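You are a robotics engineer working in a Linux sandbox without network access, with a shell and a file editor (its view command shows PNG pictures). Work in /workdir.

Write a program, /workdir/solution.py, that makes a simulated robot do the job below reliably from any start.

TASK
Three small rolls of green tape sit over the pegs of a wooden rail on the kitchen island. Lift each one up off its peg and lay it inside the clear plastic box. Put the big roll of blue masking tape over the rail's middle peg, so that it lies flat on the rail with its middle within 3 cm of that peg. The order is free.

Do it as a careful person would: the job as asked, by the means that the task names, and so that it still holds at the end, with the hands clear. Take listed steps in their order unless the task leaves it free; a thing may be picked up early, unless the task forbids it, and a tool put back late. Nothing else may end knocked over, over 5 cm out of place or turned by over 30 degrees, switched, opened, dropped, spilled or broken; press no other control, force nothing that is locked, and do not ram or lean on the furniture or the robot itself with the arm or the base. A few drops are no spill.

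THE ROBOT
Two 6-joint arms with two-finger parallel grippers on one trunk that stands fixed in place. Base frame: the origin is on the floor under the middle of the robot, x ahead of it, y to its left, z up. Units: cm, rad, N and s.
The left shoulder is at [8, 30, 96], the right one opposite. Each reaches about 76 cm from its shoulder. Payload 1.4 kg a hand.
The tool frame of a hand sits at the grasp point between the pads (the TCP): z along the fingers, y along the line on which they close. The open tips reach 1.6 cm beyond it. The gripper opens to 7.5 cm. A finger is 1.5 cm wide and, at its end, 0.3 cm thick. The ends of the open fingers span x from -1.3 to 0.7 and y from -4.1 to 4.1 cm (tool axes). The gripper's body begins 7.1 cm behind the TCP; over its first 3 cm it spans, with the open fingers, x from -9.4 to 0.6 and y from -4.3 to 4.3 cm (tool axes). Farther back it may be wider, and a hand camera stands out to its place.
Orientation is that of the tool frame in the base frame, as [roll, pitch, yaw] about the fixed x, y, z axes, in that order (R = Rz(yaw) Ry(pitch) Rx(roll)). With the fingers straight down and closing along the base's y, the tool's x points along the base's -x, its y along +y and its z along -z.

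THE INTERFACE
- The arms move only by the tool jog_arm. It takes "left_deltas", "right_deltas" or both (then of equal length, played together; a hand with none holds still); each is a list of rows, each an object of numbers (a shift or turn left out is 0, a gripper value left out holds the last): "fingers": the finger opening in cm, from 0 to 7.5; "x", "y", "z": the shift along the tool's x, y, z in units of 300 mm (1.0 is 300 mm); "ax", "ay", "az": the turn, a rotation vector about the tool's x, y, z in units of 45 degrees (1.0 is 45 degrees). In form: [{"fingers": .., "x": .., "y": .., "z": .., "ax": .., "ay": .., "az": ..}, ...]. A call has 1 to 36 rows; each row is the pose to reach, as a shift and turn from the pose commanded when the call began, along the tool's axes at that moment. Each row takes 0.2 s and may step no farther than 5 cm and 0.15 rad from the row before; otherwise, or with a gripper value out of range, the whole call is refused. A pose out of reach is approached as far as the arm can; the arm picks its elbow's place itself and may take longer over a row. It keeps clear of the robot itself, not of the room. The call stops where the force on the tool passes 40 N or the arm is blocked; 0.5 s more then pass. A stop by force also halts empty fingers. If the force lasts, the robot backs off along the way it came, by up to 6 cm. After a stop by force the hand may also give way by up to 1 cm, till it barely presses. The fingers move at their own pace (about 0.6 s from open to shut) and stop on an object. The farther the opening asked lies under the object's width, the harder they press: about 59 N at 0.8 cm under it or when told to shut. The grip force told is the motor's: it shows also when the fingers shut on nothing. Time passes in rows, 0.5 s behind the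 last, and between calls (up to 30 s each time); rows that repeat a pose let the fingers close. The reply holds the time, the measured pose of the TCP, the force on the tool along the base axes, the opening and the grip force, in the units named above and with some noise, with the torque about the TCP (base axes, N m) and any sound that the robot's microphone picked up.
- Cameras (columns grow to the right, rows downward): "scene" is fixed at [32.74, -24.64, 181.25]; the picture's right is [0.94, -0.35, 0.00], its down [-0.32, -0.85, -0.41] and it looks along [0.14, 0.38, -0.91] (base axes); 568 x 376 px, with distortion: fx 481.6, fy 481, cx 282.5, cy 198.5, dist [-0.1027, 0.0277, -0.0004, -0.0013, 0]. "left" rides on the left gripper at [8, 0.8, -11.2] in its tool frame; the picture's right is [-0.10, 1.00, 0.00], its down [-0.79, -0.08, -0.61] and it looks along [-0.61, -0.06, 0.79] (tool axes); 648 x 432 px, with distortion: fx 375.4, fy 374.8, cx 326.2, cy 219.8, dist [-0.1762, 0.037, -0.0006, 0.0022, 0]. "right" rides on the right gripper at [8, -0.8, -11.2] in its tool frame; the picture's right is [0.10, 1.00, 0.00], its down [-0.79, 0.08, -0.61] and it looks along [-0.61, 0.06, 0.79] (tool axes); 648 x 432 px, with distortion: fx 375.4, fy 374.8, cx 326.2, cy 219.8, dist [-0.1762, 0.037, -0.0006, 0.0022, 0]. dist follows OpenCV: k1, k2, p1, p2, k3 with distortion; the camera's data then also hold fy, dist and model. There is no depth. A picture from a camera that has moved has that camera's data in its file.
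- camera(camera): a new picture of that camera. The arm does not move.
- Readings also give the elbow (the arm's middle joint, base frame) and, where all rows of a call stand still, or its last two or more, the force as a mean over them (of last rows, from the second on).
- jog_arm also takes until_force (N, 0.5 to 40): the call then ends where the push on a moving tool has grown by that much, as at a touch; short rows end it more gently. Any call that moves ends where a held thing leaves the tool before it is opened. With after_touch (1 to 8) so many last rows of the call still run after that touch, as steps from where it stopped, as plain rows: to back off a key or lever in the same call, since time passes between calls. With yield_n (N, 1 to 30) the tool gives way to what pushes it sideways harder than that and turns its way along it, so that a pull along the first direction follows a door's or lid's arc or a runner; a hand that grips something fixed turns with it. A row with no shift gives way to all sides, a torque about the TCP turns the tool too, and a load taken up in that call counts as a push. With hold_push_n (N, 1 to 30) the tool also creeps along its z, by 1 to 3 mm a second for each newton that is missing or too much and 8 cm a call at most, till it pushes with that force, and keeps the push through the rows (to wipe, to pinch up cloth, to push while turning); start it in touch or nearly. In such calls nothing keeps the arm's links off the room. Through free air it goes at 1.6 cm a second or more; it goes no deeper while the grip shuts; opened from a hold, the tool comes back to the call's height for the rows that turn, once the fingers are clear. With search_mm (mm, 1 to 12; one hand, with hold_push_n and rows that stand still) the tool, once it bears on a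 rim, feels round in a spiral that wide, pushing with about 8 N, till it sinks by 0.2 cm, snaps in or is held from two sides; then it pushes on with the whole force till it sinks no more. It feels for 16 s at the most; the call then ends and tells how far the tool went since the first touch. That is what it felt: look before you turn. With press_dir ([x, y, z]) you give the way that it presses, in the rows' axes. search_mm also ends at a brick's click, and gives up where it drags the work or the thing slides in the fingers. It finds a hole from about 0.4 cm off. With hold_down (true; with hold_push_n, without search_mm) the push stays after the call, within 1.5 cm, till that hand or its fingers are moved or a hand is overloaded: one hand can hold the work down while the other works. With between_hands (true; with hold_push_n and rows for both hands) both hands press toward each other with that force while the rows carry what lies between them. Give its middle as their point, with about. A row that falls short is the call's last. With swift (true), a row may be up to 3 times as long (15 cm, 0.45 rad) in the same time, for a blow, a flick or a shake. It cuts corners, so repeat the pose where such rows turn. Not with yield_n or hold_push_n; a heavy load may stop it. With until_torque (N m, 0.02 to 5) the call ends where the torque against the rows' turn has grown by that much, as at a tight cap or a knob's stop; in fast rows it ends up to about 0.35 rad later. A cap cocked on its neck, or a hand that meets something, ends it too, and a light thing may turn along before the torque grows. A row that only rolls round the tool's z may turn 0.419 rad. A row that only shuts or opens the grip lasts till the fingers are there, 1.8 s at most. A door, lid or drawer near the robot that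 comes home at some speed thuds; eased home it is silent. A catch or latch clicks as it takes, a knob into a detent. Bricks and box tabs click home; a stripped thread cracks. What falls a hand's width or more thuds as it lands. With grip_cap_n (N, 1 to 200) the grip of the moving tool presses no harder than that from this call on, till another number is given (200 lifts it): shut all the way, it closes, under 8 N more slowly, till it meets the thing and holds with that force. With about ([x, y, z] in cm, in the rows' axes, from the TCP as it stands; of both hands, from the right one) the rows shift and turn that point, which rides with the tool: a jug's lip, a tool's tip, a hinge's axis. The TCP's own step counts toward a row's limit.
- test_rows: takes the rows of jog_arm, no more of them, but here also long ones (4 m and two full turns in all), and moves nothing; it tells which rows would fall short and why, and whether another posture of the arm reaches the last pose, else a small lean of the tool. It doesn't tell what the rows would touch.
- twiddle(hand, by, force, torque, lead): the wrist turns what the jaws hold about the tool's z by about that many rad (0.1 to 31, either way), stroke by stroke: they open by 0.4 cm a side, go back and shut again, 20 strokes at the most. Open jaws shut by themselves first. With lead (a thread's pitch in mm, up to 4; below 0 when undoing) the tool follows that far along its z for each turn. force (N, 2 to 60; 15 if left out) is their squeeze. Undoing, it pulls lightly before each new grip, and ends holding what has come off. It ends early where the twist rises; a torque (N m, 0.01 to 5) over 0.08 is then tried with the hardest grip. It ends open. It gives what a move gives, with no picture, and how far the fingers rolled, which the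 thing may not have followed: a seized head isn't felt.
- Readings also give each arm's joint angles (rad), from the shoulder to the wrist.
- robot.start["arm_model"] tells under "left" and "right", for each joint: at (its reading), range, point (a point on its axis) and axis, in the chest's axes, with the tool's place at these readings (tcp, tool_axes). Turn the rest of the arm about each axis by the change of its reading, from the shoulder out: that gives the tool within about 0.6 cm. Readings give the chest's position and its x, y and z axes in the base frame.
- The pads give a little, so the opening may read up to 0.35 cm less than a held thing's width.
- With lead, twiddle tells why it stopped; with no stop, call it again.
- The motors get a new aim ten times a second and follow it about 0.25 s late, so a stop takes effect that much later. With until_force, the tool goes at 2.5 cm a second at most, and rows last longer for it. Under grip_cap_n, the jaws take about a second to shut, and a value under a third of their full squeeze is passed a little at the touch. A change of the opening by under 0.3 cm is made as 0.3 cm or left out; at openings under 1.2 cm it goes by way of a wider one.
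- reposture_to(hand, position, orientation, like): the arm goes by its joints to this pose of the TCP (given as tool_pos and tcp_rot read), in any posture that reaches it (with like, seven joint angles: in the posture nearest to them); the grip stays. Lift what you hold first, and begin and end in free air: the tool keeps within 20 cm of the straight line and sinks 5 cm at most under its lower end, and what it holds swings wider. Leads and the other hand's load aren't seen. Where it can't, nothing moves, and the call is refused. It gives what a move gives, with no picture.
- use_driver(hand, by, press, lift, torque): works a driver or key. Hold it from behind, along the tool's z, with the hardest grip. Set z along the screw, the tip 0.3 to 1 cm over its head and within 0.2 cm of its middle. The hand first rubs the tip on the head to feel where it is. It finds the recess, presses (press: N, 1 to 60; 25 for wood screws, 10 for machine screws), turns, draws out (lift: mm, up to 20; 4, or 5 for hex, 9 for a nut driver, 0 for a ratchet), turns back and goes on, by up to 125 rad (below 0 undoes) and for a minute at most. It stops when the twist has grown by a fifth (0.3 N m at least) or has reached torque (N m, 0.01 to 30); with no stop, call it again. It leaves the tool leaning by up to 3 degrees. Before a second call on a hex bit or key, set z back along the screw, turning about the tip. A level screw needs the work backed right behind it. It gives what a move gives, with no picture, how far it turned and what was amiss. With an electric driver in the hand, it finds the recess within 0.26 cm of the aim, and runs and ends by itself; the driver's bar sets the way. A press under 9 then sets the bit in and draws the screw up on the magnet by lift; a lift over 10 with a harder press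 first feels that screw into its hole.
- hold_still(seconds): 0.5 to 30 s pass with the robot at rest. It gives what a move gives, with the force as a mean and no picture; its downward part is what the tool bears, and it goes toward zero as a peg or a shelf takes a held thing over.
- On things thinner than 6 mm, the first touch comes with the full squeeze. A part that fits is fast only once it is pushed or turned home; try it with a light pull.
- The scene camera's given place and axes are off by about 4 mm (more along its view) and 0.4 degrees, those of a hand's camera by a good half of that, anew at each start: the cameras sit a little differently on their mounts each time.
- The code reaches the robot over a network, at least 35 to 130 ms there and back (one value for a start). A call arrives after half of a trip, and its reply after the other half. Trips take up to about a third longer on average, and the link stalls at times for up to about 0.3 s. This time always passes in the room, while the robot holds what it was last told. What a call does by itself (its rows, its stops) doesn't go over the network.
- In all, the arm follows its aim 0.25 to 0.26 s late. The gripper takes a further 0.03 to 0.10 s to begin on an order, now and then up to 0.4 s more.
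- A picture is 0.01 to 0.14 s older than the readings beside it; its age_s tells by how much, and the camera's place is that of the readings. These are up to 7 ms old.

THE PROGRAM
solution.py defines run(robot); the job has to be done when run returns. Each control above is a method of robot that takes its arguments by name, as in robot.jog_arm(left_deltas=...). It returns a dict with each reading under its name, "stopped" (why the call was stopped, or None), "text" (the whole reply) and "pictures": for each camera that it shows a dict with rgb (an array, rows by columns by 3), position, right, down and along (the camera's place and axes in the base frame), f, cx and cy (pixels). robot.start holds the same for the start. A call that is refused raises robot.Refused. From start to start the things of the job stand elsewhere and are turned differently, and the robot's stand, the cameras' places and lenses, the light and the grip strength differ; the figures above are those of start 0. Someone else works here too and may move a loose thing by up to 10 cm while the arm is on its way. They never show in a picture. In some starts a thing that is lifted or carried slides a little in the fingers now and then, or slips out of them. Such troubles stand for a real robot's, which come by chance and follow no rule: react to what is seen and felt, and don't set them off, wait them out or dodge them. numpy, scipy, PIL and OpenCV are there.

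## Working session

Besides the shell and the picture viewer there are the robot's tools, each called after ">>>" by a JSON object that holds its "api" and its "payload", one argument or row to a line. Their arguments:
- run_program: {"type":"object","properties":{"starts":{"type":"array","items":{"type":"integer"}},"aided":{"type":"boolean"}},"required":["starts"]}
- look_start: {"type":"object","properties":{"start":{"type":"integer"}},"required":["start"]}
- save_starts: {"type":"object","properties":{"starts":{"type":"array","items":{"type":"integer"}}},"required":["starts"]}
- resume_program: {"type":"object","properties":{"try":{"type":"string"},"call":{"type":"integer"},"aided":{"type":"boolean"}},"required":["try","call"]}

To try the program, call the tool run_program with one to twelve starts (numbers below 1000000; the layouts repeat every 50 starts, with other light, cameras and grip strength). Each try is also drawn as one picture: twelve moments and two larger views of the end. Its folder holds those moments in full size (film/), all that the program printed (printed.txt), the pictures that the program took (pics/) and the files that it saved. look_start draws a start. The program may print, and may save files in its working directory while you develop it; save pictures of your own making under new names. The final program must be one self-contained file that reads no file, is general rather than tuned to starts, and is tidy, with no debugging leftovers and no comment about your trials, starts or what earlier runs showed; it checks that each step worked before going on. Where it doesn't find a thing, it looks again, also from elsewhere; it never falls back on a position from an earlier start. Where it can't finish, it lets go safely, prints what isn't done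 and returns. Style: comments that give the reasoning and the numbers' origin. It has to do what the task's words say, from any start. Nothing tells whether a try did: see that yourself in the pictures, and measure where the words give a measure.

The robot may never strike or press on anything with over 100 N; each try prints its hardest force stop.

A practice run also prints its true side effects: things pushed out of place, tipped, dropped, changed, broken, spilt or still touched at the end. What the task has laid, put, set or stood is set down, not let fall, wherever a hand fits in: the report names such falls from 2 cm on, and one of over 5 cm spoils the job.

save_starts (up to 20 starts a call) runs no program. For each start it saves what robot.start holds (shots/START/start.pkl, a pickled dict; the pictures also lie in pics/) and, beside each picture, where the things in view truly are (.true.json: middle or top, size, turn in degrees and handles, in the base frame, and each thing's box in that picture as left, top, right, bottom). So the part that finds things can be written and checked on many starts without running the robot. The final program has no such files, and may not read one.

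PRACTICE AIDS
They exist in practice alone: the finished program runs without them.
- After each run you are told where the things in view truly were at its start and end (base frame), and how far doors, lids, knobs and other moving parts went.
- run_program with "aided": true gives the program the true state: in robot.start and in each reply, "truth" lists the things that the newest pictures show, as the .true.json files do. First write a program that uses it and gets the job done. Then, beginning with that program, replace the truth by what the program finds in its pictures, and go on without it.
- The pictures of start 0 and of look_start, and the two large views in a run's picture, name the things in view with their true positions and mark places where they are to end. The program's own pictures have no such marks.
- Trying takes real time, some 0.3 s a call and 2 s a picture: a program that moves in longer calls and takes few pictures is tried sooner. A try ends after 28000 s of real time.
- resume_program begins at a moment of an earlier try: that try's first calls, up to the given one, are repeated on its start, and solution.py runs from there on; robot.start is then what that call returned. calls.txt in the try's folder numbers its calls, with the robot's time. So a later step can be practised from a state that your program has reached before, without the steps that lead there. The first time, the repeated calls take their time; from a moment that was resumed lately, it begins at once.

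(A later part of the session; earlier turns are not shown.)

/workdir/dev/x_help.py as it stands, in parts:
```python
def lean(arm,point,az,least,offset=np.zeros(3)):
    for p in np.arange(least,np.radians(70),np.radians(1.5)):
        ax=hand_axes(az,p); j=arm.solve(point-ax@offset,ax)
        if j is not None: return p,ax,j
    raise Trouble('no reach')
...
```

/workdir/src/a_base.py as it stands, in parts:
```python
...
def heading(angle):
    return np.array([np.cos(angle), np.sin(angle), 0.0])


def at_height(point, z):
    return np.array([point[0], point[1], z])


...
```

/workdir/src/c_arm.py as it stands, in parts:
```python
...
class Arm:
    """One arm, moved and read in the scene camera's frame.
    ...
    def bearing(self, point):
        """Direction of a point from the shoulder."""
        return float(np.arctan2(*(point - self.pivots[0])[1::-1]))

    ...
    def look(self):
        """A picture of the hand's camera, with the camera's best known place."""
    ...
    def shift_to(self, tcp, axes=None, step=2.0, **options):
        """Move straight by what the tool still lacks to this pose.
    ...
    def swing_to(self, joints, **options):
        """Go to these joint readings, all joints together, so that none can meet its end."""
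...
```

```bash
cd /workdir; cat src/c_arm.py; cat dev/dbg.py dev/x_help.py
```

```text
# ---------------------------------------------------------------- the arms

class Trouble(Exception):
    """A step did not work out; the caller may look again and retry."""


class Arm:
    """One arm, moved and read in the scene camera's frame.

    The readings' error behaves like fixed offsets of the six joints. These, and the shift of
    the scene camera's frame, are estimated from the rolls that the hand's camera sees.
    """

    OPEN = 7.5

    def __init__(self, robot, side):
        self.robot, self.side = robot, side
        model = robot.start["arm_model"][side]
        chest = np.array(robot.start["chest position"])
        self.real = [i for i, axis in enumerate(model["axis"]) if norm(axis) > 0.5]
        self.zero = np.array(model["at"])[self.real]
        self.pivots = np.array(model["point"])[self.real] + chest
        self.hinges = np.array([np.divide(model["axis"][i], norm(model["axis"][i])) for i in self.real])
        u, _, vt = np.linalg.svd(np.array(model["tool_axes"]).T)
        self.tool = (np.array(model["tcp"]) + chest, u @ vt)
        # Plans stay off the joints' ends, which leaves room for corrections. The elbow (third
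        # joint) is straight at 0.2 rad, where the arm can't correct its reach at all.
        self.limits = np.array(model["range"])[self.real] + [0.07, -0.07]
        self.limits[2, 0] = 0.6
        self.error = np.zeros(9)                        # six joint offsets, then the shift
        self.doubt = np.diag(np.r_[[0.02] * 3, [0.05] * 3, 0.8, 0.8, 0.3] ** 2)
        self.mount, self.mount_support = np.zeros(3), 0.0
        self.read(robot.start)
        self.command = self.reading

    # ---- kinematics

    def chain(self, joints):
        """Tool place, tool axes, and the joints' pivots and hinges at these joint angles."""
        rotation, shift, pivots, hinges = np.eye(3), np.zeros(3), [], []
        for hinge, pivot, angle in zip(self.hinges, self.pivots, joints - self.zero):
            pivots.append(rotation @ pivot + shift)
            hinges.append(rotation @ hinge)
            step = turn(hinge * angle)
            shift = shift + rotation @ (pivot - step @ pivot)
            rotation = rotation @ step
        return rotation @ self.tool[0] + shift, rotation @ self.tool[1], np.array(pivots), np.array(hinges)

    def bearing(self, point):
        """Direction of a point from the shoulder."""
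        return float(np.arctan2(*(point - self.pivots[0])[1::-1]))

    def solve(self, tcp, axes, slack=False):
        """Joint readings that truly put the tool at this pose, or None if it is out of reach."""
        limits = self.limits.copy()
        if slack:
            limits += [-0.05, 0.05]
            limits[2, 0] = 0.35
        joints = np.array([self.bearing(tcp) * self.hinges[0, 2], 0.7, 1.0, 0.9, np.pi / 2, 0.0])
        last = np.inf
        for _ in range(40):
            at, rotation, pivots, hinges = self.chain(joints + self.error[:6])
            # A turn is weighed as the way of a point 20 cm out.
            miss = np.r_[tcp - self.error[6:] - at, 20 * cv2.Rodrigues(axes @ rotation.T)[0].ravel()]
            if norm(miss) < 0.03:
                return joints
            if abs(last - norm(miss)) < 0.002:
                break
            last = norm(miss)
            jacobian = np.vstack([np.cross(hinges, at - pivots).T, 20 * hinges.T])
            step = np.linalg.solve(jacobian.T @ jacobian + 0.3 * np.eye(6), jacobian.T @ miss)
            joints = np.clip(joints + step * min(1, 0.4 / np.abs(step).max()), *limits.T)
        return None

    def correction(self, joints):
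        """Rotation and shift that take what is read at these joint angles to what is true."""
        read_at, read_axes = self.chain(joints)[:2]
        true_at, true_axes = self.chain(joints + self.error[:6])[:2]
        rotation = true_axes @ read_axes.T
        return rotation, true_at + self.error[6:] - rotation @ read_at

    def read(self, reply):
        self.reading = (np.array(reply[f"{self.side}_tool_pos"], float),
                        Rotation.from_euler("xyz", reply[f"{self.side}_tcp_rot"]).as_matrix())
        self.joints = np.array(reply[f"{self.side}_joint angles"])[self.real]
        self.gap = reply[f"{self.side}_finger_gap"]
        self.force = np.array(reply[f"{self.side}_contact_force"])
        self.update_pose()

    def update_pose(self):
        rotation, shift = self.correction(self.joints)
        self.tcp, self.axes = rotation @ self.reading[0] + shift, rotation @ self.reading[1]

    # ---- seeing

    def look(self):
        """A picture of the hand's camera, with the camera's best known place."""
        view = View(self.robot.camera(camera=self.side)["pictures"][self.side])
        if self.gap > self.OPEN - 0.1 and self.mount_support < 0.9:
            offset, support = camera_offset(view, *self.reading)
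            if support > max(self.mount_support, 0.6):
                self.mount, self.mount_support = offset, support
        view.given = (view.position + self.reading[1] @ self.mount, view.axes)
        self.place_camera(view)
        return view

    def place_camera(self, view):
        rotation, shift = self.correction(self.joints)
        view.position, view.axes = rotation @ view.given[0] + shift, view.given[1] @ rotation.T

    def learn(self, view, pairs):
        """Refine the arm's error from (sighting, known centre) pairs of rolls that lie flat.

        This is a Kalman update. The view is put at its new place, and the sightings' centres
        are returned as they now appear.
        """
        _, _, pivots, hinges = self.chain(self.joints + self.error[:6])
        rows, misses, spreads = [], [], []
        for seen, known in pairs:
            rows += [np.c_[np.cross(hinges, seen.centre - pivots).T, np.eye(3)],
                     np.c_[np.cross(hinges, seen.axis).T, np.zeros((3, 3))][:2]]
            misses += [known - seen.centre, -seen.axis[:2]]
            spreads += [0.15, 0.15, 0.05, 0.008, 0.008]
        rows = np.vstack(rows)
        noise = np.diag(np.square(spreads))
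        gain = self.doubt @ rows.T @ np.linalg.inv(rows @ self.doubt @ rows.T + noise)
        self.error += gain @ np.concatenate(misses)
        self.doubt -= gain @ rows @ self.doubt
        in_camera = [view.axes @ (seen.centre - view.position) for seen, _ in pairs]
        self.place_camera(view)
        self.update_pose()
        return [view.position + point @ view.axes for point in in_camera]

    # ---- moving

    def play(self, poses, fingers=None, **options):
        """Run through poses given as readings; returns whether it got to the last one."""
        origin, axes = self.command
        rows = []
        for at, rotation in poses:
            values = np.r_[(at - origin) @ axes / 30, turn_of(axes.T @ rotation) / (np.pi / 4)]
            row = dict(zip(("x", "y", "z", "ax", "ay", "az"), values.tolist()))
            rows.append(row if fingers is None else dict(row, fingers=float(fingers)))
        before = self.joints
        reply = self.robot.jog_arm(**{f"{self.side}_deltas": rows}, **options)
        self.read(reply)
        # Play and sag change with the posture: by about 1 degree and 3 mm over a long move.
        way = min(1.0, norm(self.joints - before))
        self.doubt += np.diag(np.r_[[0.003] * 3, [0.012] * 3, 0.2, 0.2, 0.2] ** 2) * way
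        arrived = not reply["stopped"] and "out of reach" not in reply["text"]
        self.command = poses[-1] if arrived else self.reading
        note("   ", self.side[0], len(rows), "at", self.tcp, "lag", self.reading[0] - poses[-1][0], "F", self.force, "gap", self.gap, reply["stopped"] or "", "" if arrived else "SHORT")  # DBG
        return arrived

    def shift_to(self, tcp, axes=None, step=2.0, **options):
        """Move straight by what the tool still lacks to this pose.

        The way is added to the present command, so joint friction makes the move fall short
        rather than overshoot, and calling again closes in on the pose.
        """
        rotation = self.correction(self.joints)[0]
        way = (tcp - self.tcp) @ rotation
        swing = np.zeros(3) if axes is None else turn_of(self.axes.T @ axes)
        count = int(np.clip(np.ceil(max(norm(way) / step, norm(swing) / 0.08)), 1, 35))
        origin, start = self.command
        shares = np.r_[np.arange(1, count + 1) / count, 1.0]
        return self.play([(origin + way * s, start @ turn(swing * s)) for s in shares], **options)

    def settle(self, tcp, axes, within=0.15, tries=4, **options):
        """Close in on a pose; stops pushing where something holds the tool back."""
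        for _ in range(tries):
            if norm(tcp - self.tcp) < within and norm(turn_of(self.axes.T @ axes)) < 0.025:
                return True
            if not self.shift_to(tcp, axes, **options):
                break
            # Friction alone holds the tool back by 1.5 cm at most.
            if norm(self.command[0] - self.reading[0]) > 1.8:
                break
        return norm(tcp - self.tcp) < within

    def swing_to(self, joints, **options):
        """Go to these joint readings, all joints together, so that none can meet its end."""
        at, axes = self.chain(self.joints)[:2]
        lead, lead_turn = self.command[0] - at, turn_of(self.command[1] @ axes.T)
        for count in range(2, 120):
            poses = [self.command]
            for share in np.arange(1, count + 1) / count:
                share += 0.6 * (3 * share ** 2 - 2 * share ** 3 - share)    # gentle at both ends
                at, axes = self.chain(self.joints + (joints - self.joints) * share)[:2]
                poses.append((at + lead * (1 - share), turn(lead_turn * (1 - share)) @ axes))
            if all(norm(a[0] - b[0]) < 4.0 and norm(turn_of(a[1].T @ b[1])) < 0.13
                   for a, b in zip(poses, poses[1:])):
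                break
        poses = poses[1:] + poses[-1:]
        return all(self.play(poses[i:i + 36], **options) for i in range(0, len(poses), 36))

    def set_fingers(self, gap, rows=5, **options):
        """Open or shut the fingers; they need up to a second to begin and get there."""
        self.play([self.command] * rows, fingers=gap, **options)


import pickle as _pk
np.set_printoptions(precision=2, suppress=True, linewidth=200)
_LOG=[]; _F=open('notes.txt','w')
def note(*a):
    print(*[('%.2f'%x if isinstance(x,(float,np.floating)) else x) for x in a],file=_F,flush=True)
class _Spy:
    def __init__(s,r): s.r=r; s.start=r.start; s.Refused=r.Refused; s.n=0; s.truth=r.start.get('truth')
    def __getattr__(s,n):
        f=getattr(s.r,n)
        def g(**k):
            o=f(**k); s.n+=1
            if n=='camera':
                note('    pic',k['camera'],'call',s.n)
                if 'truth' in o: s.truth=o['truth']
            else:
                for l in o['text'].split('\n'):
                    if not (l.startswith(('left_','right_','chest','t:')) or 'joints allow' in l): note('    !!',l)
            _LOG.append((n,{a:b for a,b in k.items()},o)); return o
        return g
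def tell(robot,names=('insulating tape','food box','masking tape roll')):
    if robot.truth: note('  TRUTH',*[f"{x['name'][:4]} {x['centre']} y{x['yaw']:.0f} t{x['tilt']} |" for x in robot.truth if x['name'] in names and 'centre' in x])
_run=run
def run(robot):
    try: _run(_Spy(robot))
    finally: _pk.dump([robot.start]+_LOG,open('log.pkl','wb'))
def lean(arm,point,az,least,offset=np.zeros(3)):
    for p in np.arange(least,np.radians(70),np.radians(1.5)):
        ax=hand_axes(az,p); j=arm.solve(point-ax@offset,ax)
        if j is not None: return p,ax,j
    raise Trouble('no reach')
PAD=np.array([0.0,0,0.9])
def sight(arm,rolls,reach):
    v=arm.look(); pairs=[];ids=[]
    for i,(roll,c) in enumerate(rolls):
        u=v.project(c)
        if not(20<u[0]<630 and 0<u[1]<330): continue
        s=fit_roll(v,roll,search_roll(v,roll,c,UP,reach),UP,1.,0.08)
        note('   seen',i,s.centre-c,s.axis,s.support)
        if s.support>.55: pairs.append((s,c)); ids.append(i)
    cs=arm.learn(v,pairs) if pairs else []
    note('   err',np.degrees(arm.error[:6]),arm.error[6:],'mount',arm.mount)
    return v,dict(zip(ids,cs))
```

View /workdir/start0/pics/000_scene.png

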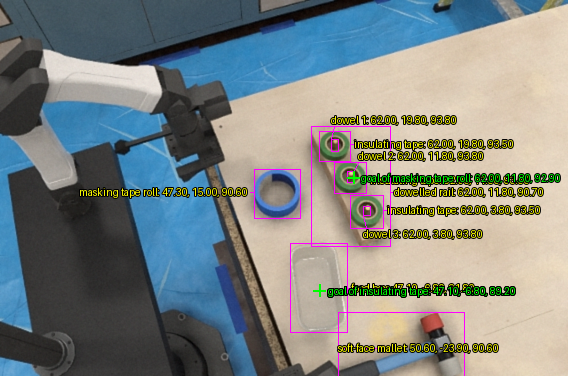

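```bash
cd /workdir; cat dev/x4.py; cat runs/009_start18/notes.txt | head -40; ls runs/009_start18/pics; cat dev/kin.py; cat dev/mont.py
```

```text
def run(robot):
    A={h:Arm(robot,h) for h in('left','right')}
    for a in A.values(): a.shift_to(at_height(a.tcp,102),step=3.5)
    T=lambda n:[x for x in robot.truth if x['name']==n and 'centre' in x]
    rolls=[(GREEN,at_height(x['centre'],93.55)) for x in T('insulating tape')]+[(BLUE,at_height(T('masking tape roll')[0]['centre'],90.65))]
    def getbox():
        robot.camera(camera='scene'); b=T('food box')[0]; return Place(at_height(b['centre'],BOX_RIM),np.radians(b['yaw']))
    a=A['right']; box=getbox(); home=box.centre.copy()
    az=lambda: min((box.yaw+np.pi/2+k*np.pi for k in range(-2,3)),key=abs)
    a.swing_to(lean(a,at_height(box.centre,102),.4,.35)[2]); sight(a,rolls,3.6)
    a.swing_to(lean(a,at_height(box.centre,98),az(),.35)[2]); sight(a,rolls,1.5)
    a.set_fingers(1.5)
    for th,z in ((20,93.5),(20,92),(20,90.8),(10,90.8),(30,90.8)):
        for name,d in (('+y',(0,7.2)),('-y',(0,-7.2)),('fwd',(3.6,0)),('back',(-3.6,0))):
            if th!=20 and name[1]=='y': continue
            ax=hand_axes(az(),np.radians(th)); F=hand_axes(az(),0); u,w=-F[:,0],F[:,1]
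            c=at_height(box.centre,z); a.settle(c,ax,.3,3)
            d=np.array(d,float); d*= 1 if z>93 else (.85 if z>91.5 else .78)
            a.settle(c+u*d[0]+w*d[1],ax,.3,2,step=1.)
            old=box; box=getbox(); sight(a,rolls,1.2)
            r=a.tcp-box.centre
            note('PROBE',th,'z %.2f'%a.tcp[2],name,'rel',np.array([r@u,r@w]),'moved',np.array([(box.centre-old.centre)@u,(box.centre-old.centre)@w]),'turn',np.degrees(box.yaw-old.yaw),'tilt',T('food box')[0]['tilt'])
    a.settle(at_height(box.centre,92),ax,.3,2); a.shift_to(at_height(box.centre,100))
    l 5 at [ 30.35  30.13 101.68] lag [-0.15 -0.01 -0.32] F [-0.8 -0.6 -1.9] gap 7.49  
    r 5 at [ 29.92 -24.52 101.71] lag [-0.07 -0.01 -0.29] F [-2.1  0.  -2. ] gap 7.49  
    pic scene call 3
    r 9 at [ 49.62 -10.37 102.26] lag [1.32 0.33 0.26] F [-8.5 -5.3 -9.3] gap 7.49  
    pic right call 5
   seen 0 [ 1.11 -5.4   5.2 ] [-0.15 -0.07  0.99] 0.93
   seen 1 [2.62 3.03 3.01] [0.26 0.1  0.96] 0.24
   seen 2 [-1.69 -1.49  4.76] [-0.07  0.02  1.  ] 0.17
   seen 3 [1.3  2.01 2.91] [-0.15 -0.04  0.99] 1.00
   err [ -0.18   2.48   0.09   7.35  -5.79 -14.81] [7.44 1.52 1.01] mount [-0.05  0.1   0.26]
    r 8 at [ 48.62 -10.65  98.08] lag [0.33 0.04 0.07] F [6.3 2.4 3. ] gap 7.49  
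    pic right call 7
   seen 0 [-2.13  0.58 -0.66] [0. 0. 1.] 0.00
   seen 1 [-1.24  1.27 -1.21] [0. 0. 1.] 0.00
   seen 2 [-2.47  0.59 -0.54] [0. 0. 1.] 0.00
   err [ -0.18   2.48   0.09   7.35  -5.79 -14.81] [7.44 1.52 1.01] mount [-0.05  0.1   0.26]
    r 5 at [ 48.33 -10.76  97.65] lag [ 0.07 -0.06 -0.39] F [ 2.2  1.  -0.1] gap 1.55  
    r 4 at [ 49.29 -10.38  94.67] lag [ 0.27 -0.02  0.88] F [-0.5 -0.4  1.2] gap 1.55  
    r 2 at [ 48.59 -10.39  93.36] lag [ 0.44 -0.06  0.8 ] F [4.3 1.4 3.5] gap 1.55  
    r 2 at [ 48.2  -10.5   93.06] lag [0.46 0.07 0.39] F [ 2.1 -0.7  1.5] gap 1.55  
    r 9 at [49.12 -4.38 94.08] lag [-0.03 -0.14  0.27] F [-4.4 -4.6 -1.6] gap 1.55  
    r 3 at [48.38 -3.37 92.75] lag [ 0.17 -0.23 -0.37] F [2.8 1.6 0.6] gap 1.55  
    pic scene call 14
    pic right call 15
   seen 1 [ 1.    0.11 -0.94] [0. 0. 1.] 0.00
   err [ -0.18   2.48   0.09   7.35  -5.79 -14.81] [7.44 1.52 1.01] mount [-0.05  0.1   0.26]
PROBE 20 z 92.75 +y rel [2.83 6.45] moved [-2.25  0.86] turn -6.00 tilt 0
    r 5 at [44.21 -8.46 92.5 ] lag [ 0.23  0.2  -0.04] F [3.7 2.7 1. ] gap 1.55  
    r 3 at [ 44.95 -10.55  93.21] lag [-0.13 -0.02 -0.48] F [-0.9  0.9 -1.6] gap 1.55  
    r 2 at [ 46.12 -10.18  94.34] lag [-0.1   0.08  0.26] F [-4.  -1.7 -1.7] gap 1.55  
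    r 9 at [ 44.47 -16.08  92.66] lag [0.28 0.26 0.24] F [ 0.   0.2 -0.2] gap 1.55  
    r 3 at [ 44.85 -17.54  93.31] lag [-0.12  0.11 -0.08] F [-3.7 -1.  -1.5] gap 1.55  
    pic scene call 21
    pic right call 22
   err [ -0.18   2.48   0.09   7.35  -5.79 -14.81] [7.44 1.52 1.01] mount [-0.05  0.1   0.26]
PROBE 20 z 93.31 -y rel [ 4.44 -2.69] moved [-5.33 -4.89] turn 22.00 tilt 0
    r 6 at [ 42.25 -14.42  93.08] lag [ 0.27 -0.18 -0.03] F [2.8 2.1 1.3] gap 1.55  
    r 2 at [ 40.34 -14.2   93.26] lag [ 0.18 -0.12 -0.01] F [3.1 1.7 0.5] gap 1.55  
    r 2 at [ 40.12 -14.57  93.2 ] lag [-0.02  0.03 -0.34] F [ 0.3  2.5 -1. ] gap 1.55  
    r 5 at [ 43.89 -14.37  94.32] lag [-0.1   0.01  0.01] F [-3.2 -1.  -0.9] gap 1.55  
000_left.json
000_left.png
000_right.json
000_right.png
000_scene.json
000_scene.png
003_scene.json
003_scene.png
005_right.json
005_right.png
008_right.json
008_right.png
016_scene.json
016_scene.png
017_right.json
017_right.png
024_scene.json
024_scene.png
025_right.json
025_right.png
032_scene.json
032_scene.png
033_right.json
033_right.png
040_scene.json
040_scene.png
041_right.json
041_right.png
048_scene.json
048_scene.png
import numpy as np, pickle, json
from scipy.spatial.transform import Rotation as Rot
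def rotv(v): return Rot.from_rotvec(v).as_matrix()
class Kin:
    def __init__(s,m,chest):
        idx=[i for i in range(7) if np.linalg.norm(m['axis'][i])>0.5]
        s.idx=idx
        s.q0=np.array(m['at'])[idx]; s.rng=np.array(m['range'])[idx]
        s.pt=np.array(m['point'])[idx]+chest; s.ax=np.array(m['axis'])[idx]
        s.ax/=np.linalg.norm(s.ax,axis=1)[:,None]
        s.p=np.array(m['tcp'])+chest; s.R=np.array(m['tool_axes']).T
    def fk(s,q):
        R=np.eye(3);t=np.zeros(3);P=[];A=[]
        for a,p,d in zip(s.ax,s.pt,q-s.q0):
            P.append(R@p+t);A.append(R@a)
            Q=rotv(a*d); t=t+R@(p-Q@p); R=R@Q
        return R@s.p+t,R@s.R,np.array(P),np.array(A)
    def ik(s,p,R,q=None,n=60):
        if q is None:
            q=np.array([0,1.0,1.0,0.5,1.57,0.]); az=np.arctan2(p[1]-s.pt[0,1],p[0]-s.pt[0,0]); q[0]=az*s.ax[0,2]
        for i in range(n):
            pp,RR,P,A=s.fk(q)
            e=np.r_[p-pp,20*Rot.from_matrix(R@RR.T).as_rotvec()]
            if np.linalg.norm(e)<0.02: return q
            J=np.vstack([np.cross(A,pp-P).T,20*A.T])
            dq=np.linalg.solve(J.T@J+0.5*np.eye(6),J.T@e)
            dq*=min(1,0.4/np.abs(dq).max())
            q=np.clip(q+dq,s.rng[:,0],s.rng[:,1])
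        return None
def orient(az,th):
    z=np.array([np.sin(th)*np.cos(az),np.sin(th)*np.sin(az),-np.cos(th)]); y=np.array([-np.sin(az),np.cos(az),0])
    return np.column_stack([np.cross(y,z),y,z])
def truth(i):
    t=json.load(open(f'/workdir/shots/{i}/pics/000_scene.true.json'))['things']
    g=lambda n:[x for x in t if x['name']==n and 'centre' in x]
    return dict(green=sorted([x['centre'] for x in g('insulating tape')],key=lambda c:c[1]),blue=g('masking tape roll')[0]['centre'],box=g('food box')[0],rail=g('dowelled rail')[0]['centre'])
if __name__=='__main__':
    d=pickle.load(open('shots/0/start.pkl','rb'))
    K={h:Kin(d['arm_model'][h],np.array(d['chest position'])) for h in('left','right')}
    def minth(h,p):
        k=K[h]; az=np.arctan2(p[1]-k.pt[0,1],p[0]-k.pt[0,0])
        for th in range(0,90,3):
            R=orient(az,np.radians(th))
            q=k.ik(np.array(p)-R[:,2]*1.0,R,n=25)
            if q is not None and q[2]>0.55: return th
        return 99
    k=K['left']
    for q4 in (0.035,0.2,0.4,0.55,0.7):
        _,_,P,_=k.fk(np.array([0,1,q4,0,1.57,0])); print(q4,np.linalg.norm(P[3]-P[1]))
    for i in range(50):
        t=truth(i)
        print(i,[ (minth('left',[g[0],g[1],93.7]),minth('right',[g[0],g[1],93.7])) for g in t['green']],'box',[minth(h,t['box']['centre'][:2]+[90.5]) for h in K],'blue',[minth(h,t['blue'][:2]+[91.5]) for h in K])
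import sys,cv2,numpy as np,glob,os
def mont(files,out,cols=3,w=648,h=432):
    ims=[]
    for f in files:
        im=cv2.resize(cv2.imread(f),(w,h),interpolation=cv2.INTER_AREA); cv2.putText(im,os.path.basename(f)[:-4],(5,20),0,0.6,(0,0,255),2); ims.append(im)
    while len(ims)%cols: ims.append(ims[0]*0)
    cv2.imwrite(out,np.vstack([np.hstack(ims[i:i+cols]) for i in range(0,len(ims),cols)]))
if __name__=='__main__':
    d=sys.argv[1]; fs=[]
    for a in sys.argv[4:]: fs+=sorted(glob.glob(f'{d}/pics/{a}*.png'))
    w=int(sys.argv[3])
    mont(fs,'/workdir/out/m.png',int(sys.argv[2]),w,w*2//3)
```

```bash
cd /workdir; cat > dev/x5.py <<'EOF'
def run(robot):
    A={h:Arm(robot,h) for h in('left','right')}
    for h,a in A.items():
        a.look()
        a.shift_to(at_height(a.tcp,102),step=3.5)
    T=lambda n:[x for x in robot.truth if x['name']==n and 'centre' in x]
    rail=np.array(T('dowelled rail')[0]['centre']); blue=np.array(T('masking tape roll')[0]['centre']); box=np.array(T('food box')[0]['centre'])
    park={}
    for h,a in A.items():
        s=1 if h=='left' else -1
        park[h]=lean(a,np.array([24,46.*s,104]),s*.8,.35)[2]
    a=A['right']; a.swing_to(park['right'])
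    for h,a in A.items():
        for p,back,daz,least,z in ((rail,7,0,.35,103),(rail,12,.35,.6,103),(rail,12,-.35,.35,102),(blue,8,0,.35,103),(blue,8,.6,.5,102),(rail,5,0,.8,104),(box,3,0,.35,103)):
            az=a.bearing(p)+daz
            try: j=lean(a,at_height(p,z)-back*heading(az),az,least)[2]
            except Trouble: continue
            a.swing_to(j); a.look()
        a.swing_to(park[h])
    robot.camera(camera='scene')
EOF
cat src/a_base.py src/b_vision.py src/c_arm.py dev/x_help.py dev/x5.py dev/dbg.py > solution.py
```

```text
(no output)
```

>>> {"api": "run_program", "payload": {
  "starts": [18,2,4,5,6,8,10,11],
  "aided": true
}}

```text
start 18: the program ran to its end; ended at 50 s after 36 calls; force stops 0; side effects: none; picture: runs/010_start18/film.png
truly, at the start (base frame, cm): insulating tape middle [62.0, 9.5, 93.5], turned -90.0 degrees; food box top [48.3, -10.7, 89.2], turned -86.0 degrees; insulating tape middle [62.0, -6.5, 93.5], turned -90.0 degrees; insulating tape middle [62.0, 1.5, 93.5], turned -90.0 degrees; masking tape roll middle [45.4, 10.1, 90.6], turned -115.0 degrees; dowelled rail middle [62.0, 1.5, 90.7], turned -90.0 degrees; food box middle [48.3, -10.7, 91.8], turned -86.0 degrees; soft-face mallet middle [50.5, -35.0, 90.6], turned 0.0 degrees; dowel 3 middle [62.0, -6.5, 93.8], slid to 0.0 (shut -0.1, open 1.5); dowel 1 middle [62.0, 9.5, 93.8], slid to 0.0 (shut -0.1, open 1.5); dowel 2 middle [62.0, 1.5, 93.8], slid to 0.0 (shut -0.1, open 1.5)
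truly, at the end (base frame, cm): insulating tape middle [62.0, 9.5, 93.5], turned -90.0 degrees; food box top [48.3, -10.7, 89.2], turned -86.0 degrees; insulating tape middle [62.0, -6.5, 93.5], turned -90.0 degrees; insulating tape middle [62.0, 1.5, 93.5], turned -90.0 degrees; masking tape roll middle [45.4, 10.1, 90.6], turned -115.0 degrees; dowelled rail middle [62.0, 1.5, 90.7], turned -90.0 degrees; soft-face mallet middle [50.5, -35.0, 90.6], turned 0.0 degrees; food box middle [48.3, -10.7, 91.8], turned -86.0 degrees
truly, parts that move: dowel 3 slides from -1 (shut) to 15 (open) mm: 0 at the start, 0 to 0 on the way, 0 at the end; dowel 1 slides from -1 (shut) to 15 (open) mm: 0 at the start, 0 to 0 on the way, 0 at the end; dowel 2 slides from -1 (shut) to 15 (open) mm: 0 at the start, 0 to 0 on the way, 0 at the end

start 2: the program ran to its end; ended at 55 s after 36 calls; force stops 0; side effects: none; picture: runs/010_start2/film.png
truly, at the start (base frame, cm): insulating tape middle [67.0, 13.7, 93.5], turned -90.0 degrees; food box top [50.3, -5.4, 89.2], turned -62.0 degrees; insulating tape middle [67.0, -2.3, 93.5], turned -90.0 degrees; insulating tape middle [67.0, 5.7, 93.5], turned -90.0 degrees; masking tape roll middle [54.6, 14.6, 90.6], turned -174.0 degrees; dowelled rail middle [67.0, 5.7, 90.7], turned -90.0 degrees; food box middle [50.3, -5.4, 91.8], turned -62.0 degrees; soft-face mallet middle [55.5, -30.8, 90.6], turned 0.0 degrees; dowel 1 middle [67.0, 13.7, 93.8], slid to 0.0 (shut -0.1, open 1.5); dowel 2 middle [67.0, 5.7, 93.8], slid to 0.0 (shut -0.1, open 1.5)
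truly, at the end (base frame, cm): insulating tape middle [67.0, 13.7, 93.5], turned -90.0 degrees; food box top [50.3, -5.4, 89.2], turned -62.0 degrees; insulating tape middle [67.0, -2.3, 93.5], turned -90.0 degrees; insulating tape middle [67.0, 5.7, 93.5], turned -90.0 degrees; masking tape roll middle [54.6, 14.6, 90.6], turned -174.0 degrees; dowelled rail middle [67.0, 5.7, 90.7], turned -90.0 degrees
truly, parts that move: dowel 1 slides from -1 (shut) to 15 (open) mm: 0 at the start, 0 to 0 on the way, 0 at the end; dowel 2 slides from -1 (shut) to 15 (open) mm: 0 at the start, 0 to 0 on the way, 0 at the end; dowel 3 slides from -1 (shut) to 15 (open) mm: 0 at the start, 0 to 0 on the way, 0 at the end

start 4: the program ran to its end; ended at 49 s after 32 calls; force stops 0; side effects: none; picture: runs/010_start4/film.png
truly, at the start (base frame, cm): insulating tape middle [67.0, 22.5, 93.5], turned -90.0 degrees; food box top [49.9, 0.9, 89.2], turned 82.0 degrees; insulating tape middle [67.0, 6.5, 93.5], turned -90.0 degrees; insulating tape middle [67.0, 14.5, 93.5], turned -90.0 degrees; masking tape roll middle [55.6, 27.5, 90.6], turned 118.0 degrees; dowelled rail middle [67.0, 14.5, 90.7], turned -90.0 degrees; soft-face mallet middle [55.5, -22.0, 90.6], turned 0.0 degrees; food box middle [49.9, 0.9, 91.8], turned 82.0 degrees; dowel 1 middle [67.0, 22.5, 93.8], slid to 0.0 (shut -0.1, open 1.5); dowel 2 middle [67.0, 14.5, 93.8], slid to 0.0 (shut -0.1, open 1.5); dowel 3 middle [67.0, 6.5, 93.8], slid to 0.0 (shut -0.1, open 1.5)
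truly, at the end (base frame, cm): insulating tape middle [67.0, 22.5, 93.5], turned -90.0 degrees; food box top [49.9, 0.9, 89.2], turned 82.0 degrees; insulating tape middle [67.0, 6.5, 93.5], turned -90.0 degrees; insulating tape middle [67.0, 14.5, 93.5], turned -90.0 degrees; masking tape roll middle [55.6, 27.5, 90.6], turned 118.0 degrees; dowelled rail middle [67.0, 14.5, 90.7], turned -90.0 degrees
truly, parts that move: dowel 1 slides from -1 (shut) to 15 (open) mm: 0 at the start, 0 to 0 on the way, 0 at the end; dowel 2 slides from -1 (shut) to 15 (open) mm: 0 at the start, 0 to 0 on the way, 0 at the end; dowel 3 slides from -1 (shut) to 15 (open) mm: 0 at the start, 0 to 0 on the way, 0 at the end; near island cabinet top drawer slides from 0 (shut) to 460 (open) mm: 0 at the start, 0 to 0 on the way, 0 at the end

start 5: the program ran to its end; ended at 52 s after 36 calls; force stops 0; side effects: none; picture: runs/010_start5/film.png
truly, at the start (base frame, cm): insulating tape middle [62.0, 20.9, 93.5], turned -90.0 degrees; food box top [46.7, -8.6, 89.2], turned 166.0 degrees; insulating tape middle [62.0, 4.9, 93.5], turned -90.0 degrees; insulating tape middle [62.0, 12.9, 93.5], turned -90.0 degrees; masking tape roll middle [46.7, 26.0, 90.6], turned 155.0 degrees; dowelled rail middle [62.0, 12.9, 90.7], turned -90.0 degrees; food box middle [46.7, -8.6, 91.8], turned 166.0 degrees; soft-face mallet middle [50.5, -23.9, 90.6], turned 2.0 degrees; dowel 1 middle [62.0, 20.9, 93.8], slid to 0.0 (shut -0.1, open 1.5); dowel 2 middle [62.0, 12.9, 93.8], slid to 0.0 (shut -0.1, open 1.5); dowel 3 middle [62.0, 4.9, 93.8], slid to 0.0 (shut -0.1, open 1.5)
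truly, at the end (base frame, cm): insulating tape middle [62.0, 20.9, 93.5], turned -90.0 degrees; food box top [46.7, -8.6, 89.2], turned 166.0 degrees; insulating tape middle [62.0, 4.9, 93.5], turned -90.0 degrees; insulating tape middle [62.0, 12.9, 93.5], turned -90.0 degrees; masking tape roll middle [46.7, 26.0, 90.6], turned 155.0 degrees; dowelled rail middle [62.0, 12.9, 90.7], turned -90.0 degrees; soft-face mallet middle [50.5, -23.9, 90.6], turned 2.0 degrees
truly, parts that move: dowel 1 slides from -1 (shut) to 15 (open) mm: 0 at the start, 0 to 0 on the way, 0 at the end; dowel 2 slides from -1 (shut) to 15 (open) mm: 0 at the start, 0 to 0 on the way, 0 at the end; dowel 3 slides from -1 (shut) to 15 (open) mm: 0 at the start, 0 to 0 on the way, 0 at the end

start 6: the program ran to its end; ended at 51 s after 34 calls; force stops 0; side effects: none; picture: runs/010_start6/film.png
truly, at the start (base frame, cm): insulating tape middle [67.0, 21.6, 93.5], turned -90.0 degrees; food box top [53.8, -6.0, 89.2], turned -102.0 degrees; insulating tape middle [67.0, 5.6, 93.5], turned -90.0 degrees; insulating tape middle [67.0, 13.6, 93.5], turned -90.0 degrees; masking tape roll middle [53.2, 12.3, 90.6], turned 152.0 degrees; dowelled rail middle [67.0, 13.6, 90.7], turned -90.0 degrees; food box middle [53.8, -6.0, 91.8], turned -102.0 degrees; soft-face mallet middle [55.5, -22.9, 90.6], turned 0.0 degrees
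truly, at the end (base frame, cm): insulating tape middle [67.0, 21.6, 93.5], turned -90.0 degrees; food box top [53.8, -6.0, 89.2], turned -102.0 degrees; insulating tape middle [67.0, 5.6, 93.5], turned -90.0 degrees; insulating tape middle [67.0, 13.6, 93.5], turned -90.0 degrees; masking tape roll middle [53.2, 12.3, 90.6], turned 152.0 degrees; dowelled rail middle [67.0, 13.6, 90.7], turned -90.0 degrees
truly, parts that move: near island cabinet top drawer slides from 0 (shut) to 460 (open) mm: 0 at the start, 0 to 0 on the way, 0 at the end; dowel 2 slides from -1 (shut) to 15 (open) mm: 0 at the start, 0 to 0 on the way, 0 at the end; dowel 1 slides from -1 (shut) to 15 (open) mm: 0 at the start, 0 to 0 on the way, 0 at the end; dowel 3 slides from -1 (shut) to 15 (open) mm: 0 at the start, 0 to 0 on the way, 0 at the end

start 8: the program ran to its end; ended at 49 s after 32 calls; force stops 0; side effects: none; picture: runs/010_start8/film.png
truly, at the start (base frame, cm): insulating tape middle [62.0, 31.7, 93.5], turned -90.0 degrees; food box top [49.1, 3.0, 89.2], turned -172.0 degrees; insulating tape middle [62.0, 15.7, 93.5], turned -90.0 degrees; insulating tape middle [62.0, 23.7, 93.5], turned -90.0 degrees; masking tape roll middle [42.6, 18.0, 90.6], turned 167.0 degrees; dowelled rail middle [62.0, 23.7, 90.7], turned -90.0 degrees; dowel 1 middle [62.0, 31.7, 93.8], slid to 0.0 (shut -0.1, open 1.5); dowel 2 middle [62.0, 23.7, 93.8], slid to 0.0 (shut -0.1, open 1.5); food box middle [49.1, 3.0, 91.8], turned -172.0 degrees; soft-face mallet middle [50.5, -12.8, 90.6], turned 0.0 degrees; dowel 3 middle [62.0, 15.7, 93.8], slid to 0.0 (shut -0.1, open 1.5)
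truly, at the end (base frame, cm): insulating tape middle [62.0, 31.7, 93.5], turned -90.0 degrees; food box top [49.1, 3.0, 89.2], turned -172.0 degrees; insulating tape middle [62.0, 15.7, 93.5], turned -90.0 degrees; insulating tape middle [62.0, 23.7, 93.5], turned -90.0 degrees; masking tape roll middle [42.6, 18.0, 90.6], turned 167.0 degrees; dowelled rail middle [62.0, 23.7, 90.7], turned -90.0 degrees; dowel 1 middle [62.0, 31.7, 93.8], slid to 0.0 (shut -0.1, open 1.5)
truly, parts that move: dowel 1 slides from -1 (shut) to 15 (open) mm: 0 at the start, 0 to 0 on the way, 0 at the end; dowel 2 slides from -1 (shut) to 15 (open) mm: 0 at the start, 0 to 0 on the way, 0 at the end; dowel 3 slides from -1 (shut) to 15 (open) mm: 0 at the start, 0 to 0 on the way, 0 at the end

start 10: the program ran to its end; ended at 46 s after 34 calls; force stops 0; side effects: none; picture: runs/010_start10/film.png
truly, at the start (base frame, cm): insulating tape middle [62.0, 2.2, 93.5], turned -90.0 degrees; food box top [54.2, -26.7, 89.2], turned 174.0 degrees; insulating tape middle [62.0, -13.8, 93.5], turned -90.0 degrees; insulating tape middle [62.0, -5.8, 93.5], turned -90.0 degrees; masking tape roll middle [49.7, -4.5, 90.6], turned 99.0 degrees; dowelled rail middle [62.0, -5.8, 90.7], turned -90.0 degrees; food box middle [54.2, -26.7, 91.8], turned 174.0 degrees; soft-face mallet middle [50.5, -42.3, 90.6], turned 0.0 degrees
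truly, at the end (base frame, cm): insulating tape middle [62.0, 2.2, 93.5], turned -90.0 degrees; food box top [54.2, -26.7, 89.2], turned 174.0 degrees; insulating tape middle [62.0, -13.8, 93.5], turned -90.0 degrees; insulating tape middle [62.0, -5.8, 93.5], turned -90.0 degrees; masking tape roll middle [49.7, -4.5, 90.6], turned 99.0 degrees; dowelled rail middle [62.0, -5.8, 90.7], turned -90.0 degrees; food box middle [54.2, -26.7, 91.8], turned 174.0 degrees; soft-face mallet middle [50.5, -42.3, 90.6], turned 0.0 degrees
truly, parts that move: dowel 1 slides from -1 (shut) to 15 (open) mm: 0 at the start, 0 to 0 on the way, 0 at the end; dowel 2 slides from -1 (shut) to 15 (open) mm: 0 at the start, 0 to 0 on the way, 0 at the end; dowel 3 slides from -1 (shut) to 15 (open) mm: 0 at the start, 0 to 0 on the way, 0 at the end

start 11: the program ran to its end; ended at 52 s after 36 calls; force stops 0; side effects: none; picture: runs/010_start11/film.png
truly, at the start (base frame, cm): insulating tape middle [62.0, 5.4, 93.5], turned -90.0 degrees; food box top [44.4, -13.9, 89.2], turned -166.0 degrees; insulating tape middle [62.0, -10.6, 93.5], turned -90.0 degrees; insulating tape middle [62.0, -2.6, 93.5], turned -90.0 degrees; masking tape roll middle [45.4, 3.7, 90.6], turned 48.0 degrees; dowelled rail middle [62.0, -2.6, 90.7], turned -90.0 degrees; food box middle [44.4, -13.9, 91.8], turned -166.0 degrees; soft-face mallet middle [50.5, -39.1, 90.6], turned 0.0 degrees; dowel 3 middle [62.0, -10.6, 93.8], slid to 0.0 (shut -0.1, open 1.5); dowel 1 middle [62.0, 5.4, 93.8], slid to 0.0 (shut -0.1, open 1.5); dowel 2 middle [62.0, -2.6, 93.8], slid to 0.0 (shut -0.1, open 1.5)
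truly, at the end (base frame, cm): insulating tape middle [62.0, 5.4, 93.5], turned -90.0 degrees; food box top [44.4, -13.9, 89.2], turned -166.0 degrees; insulating tape middle [62.0, -10.6, 93.5], turned -90.0 degrees; insulating tape middle [62.0, -2.6, 93.5], turned -90.0 degrees; masking tape roll middle [45.4, 3.7, 90.6], turned 48.0 degrees; dowelled rail middle [62.0, -2.6, 90.7], turned -90.0 degrees; soft-face mallet middle [50.5, -39.1, 90.6], turned 0.0 degrees; food box middle [44.4, -13.9, 91.8], turned -166.0 degrees
truly, parts that move: dowel 3 slides from -1 (shut) to 15 (open) mm: 0 at the start, 0 to 0 on the way, 0 at the end; dowel 1 slides from -1 (shut) to 15 (open) mm: 0 at the start, 0 to 0 on the way, 0 at the end; dowel 2 slides from -1 (shut) to 15 (open) mm: 0 at the start, 0 to 0 on the way, 0 at the end
```

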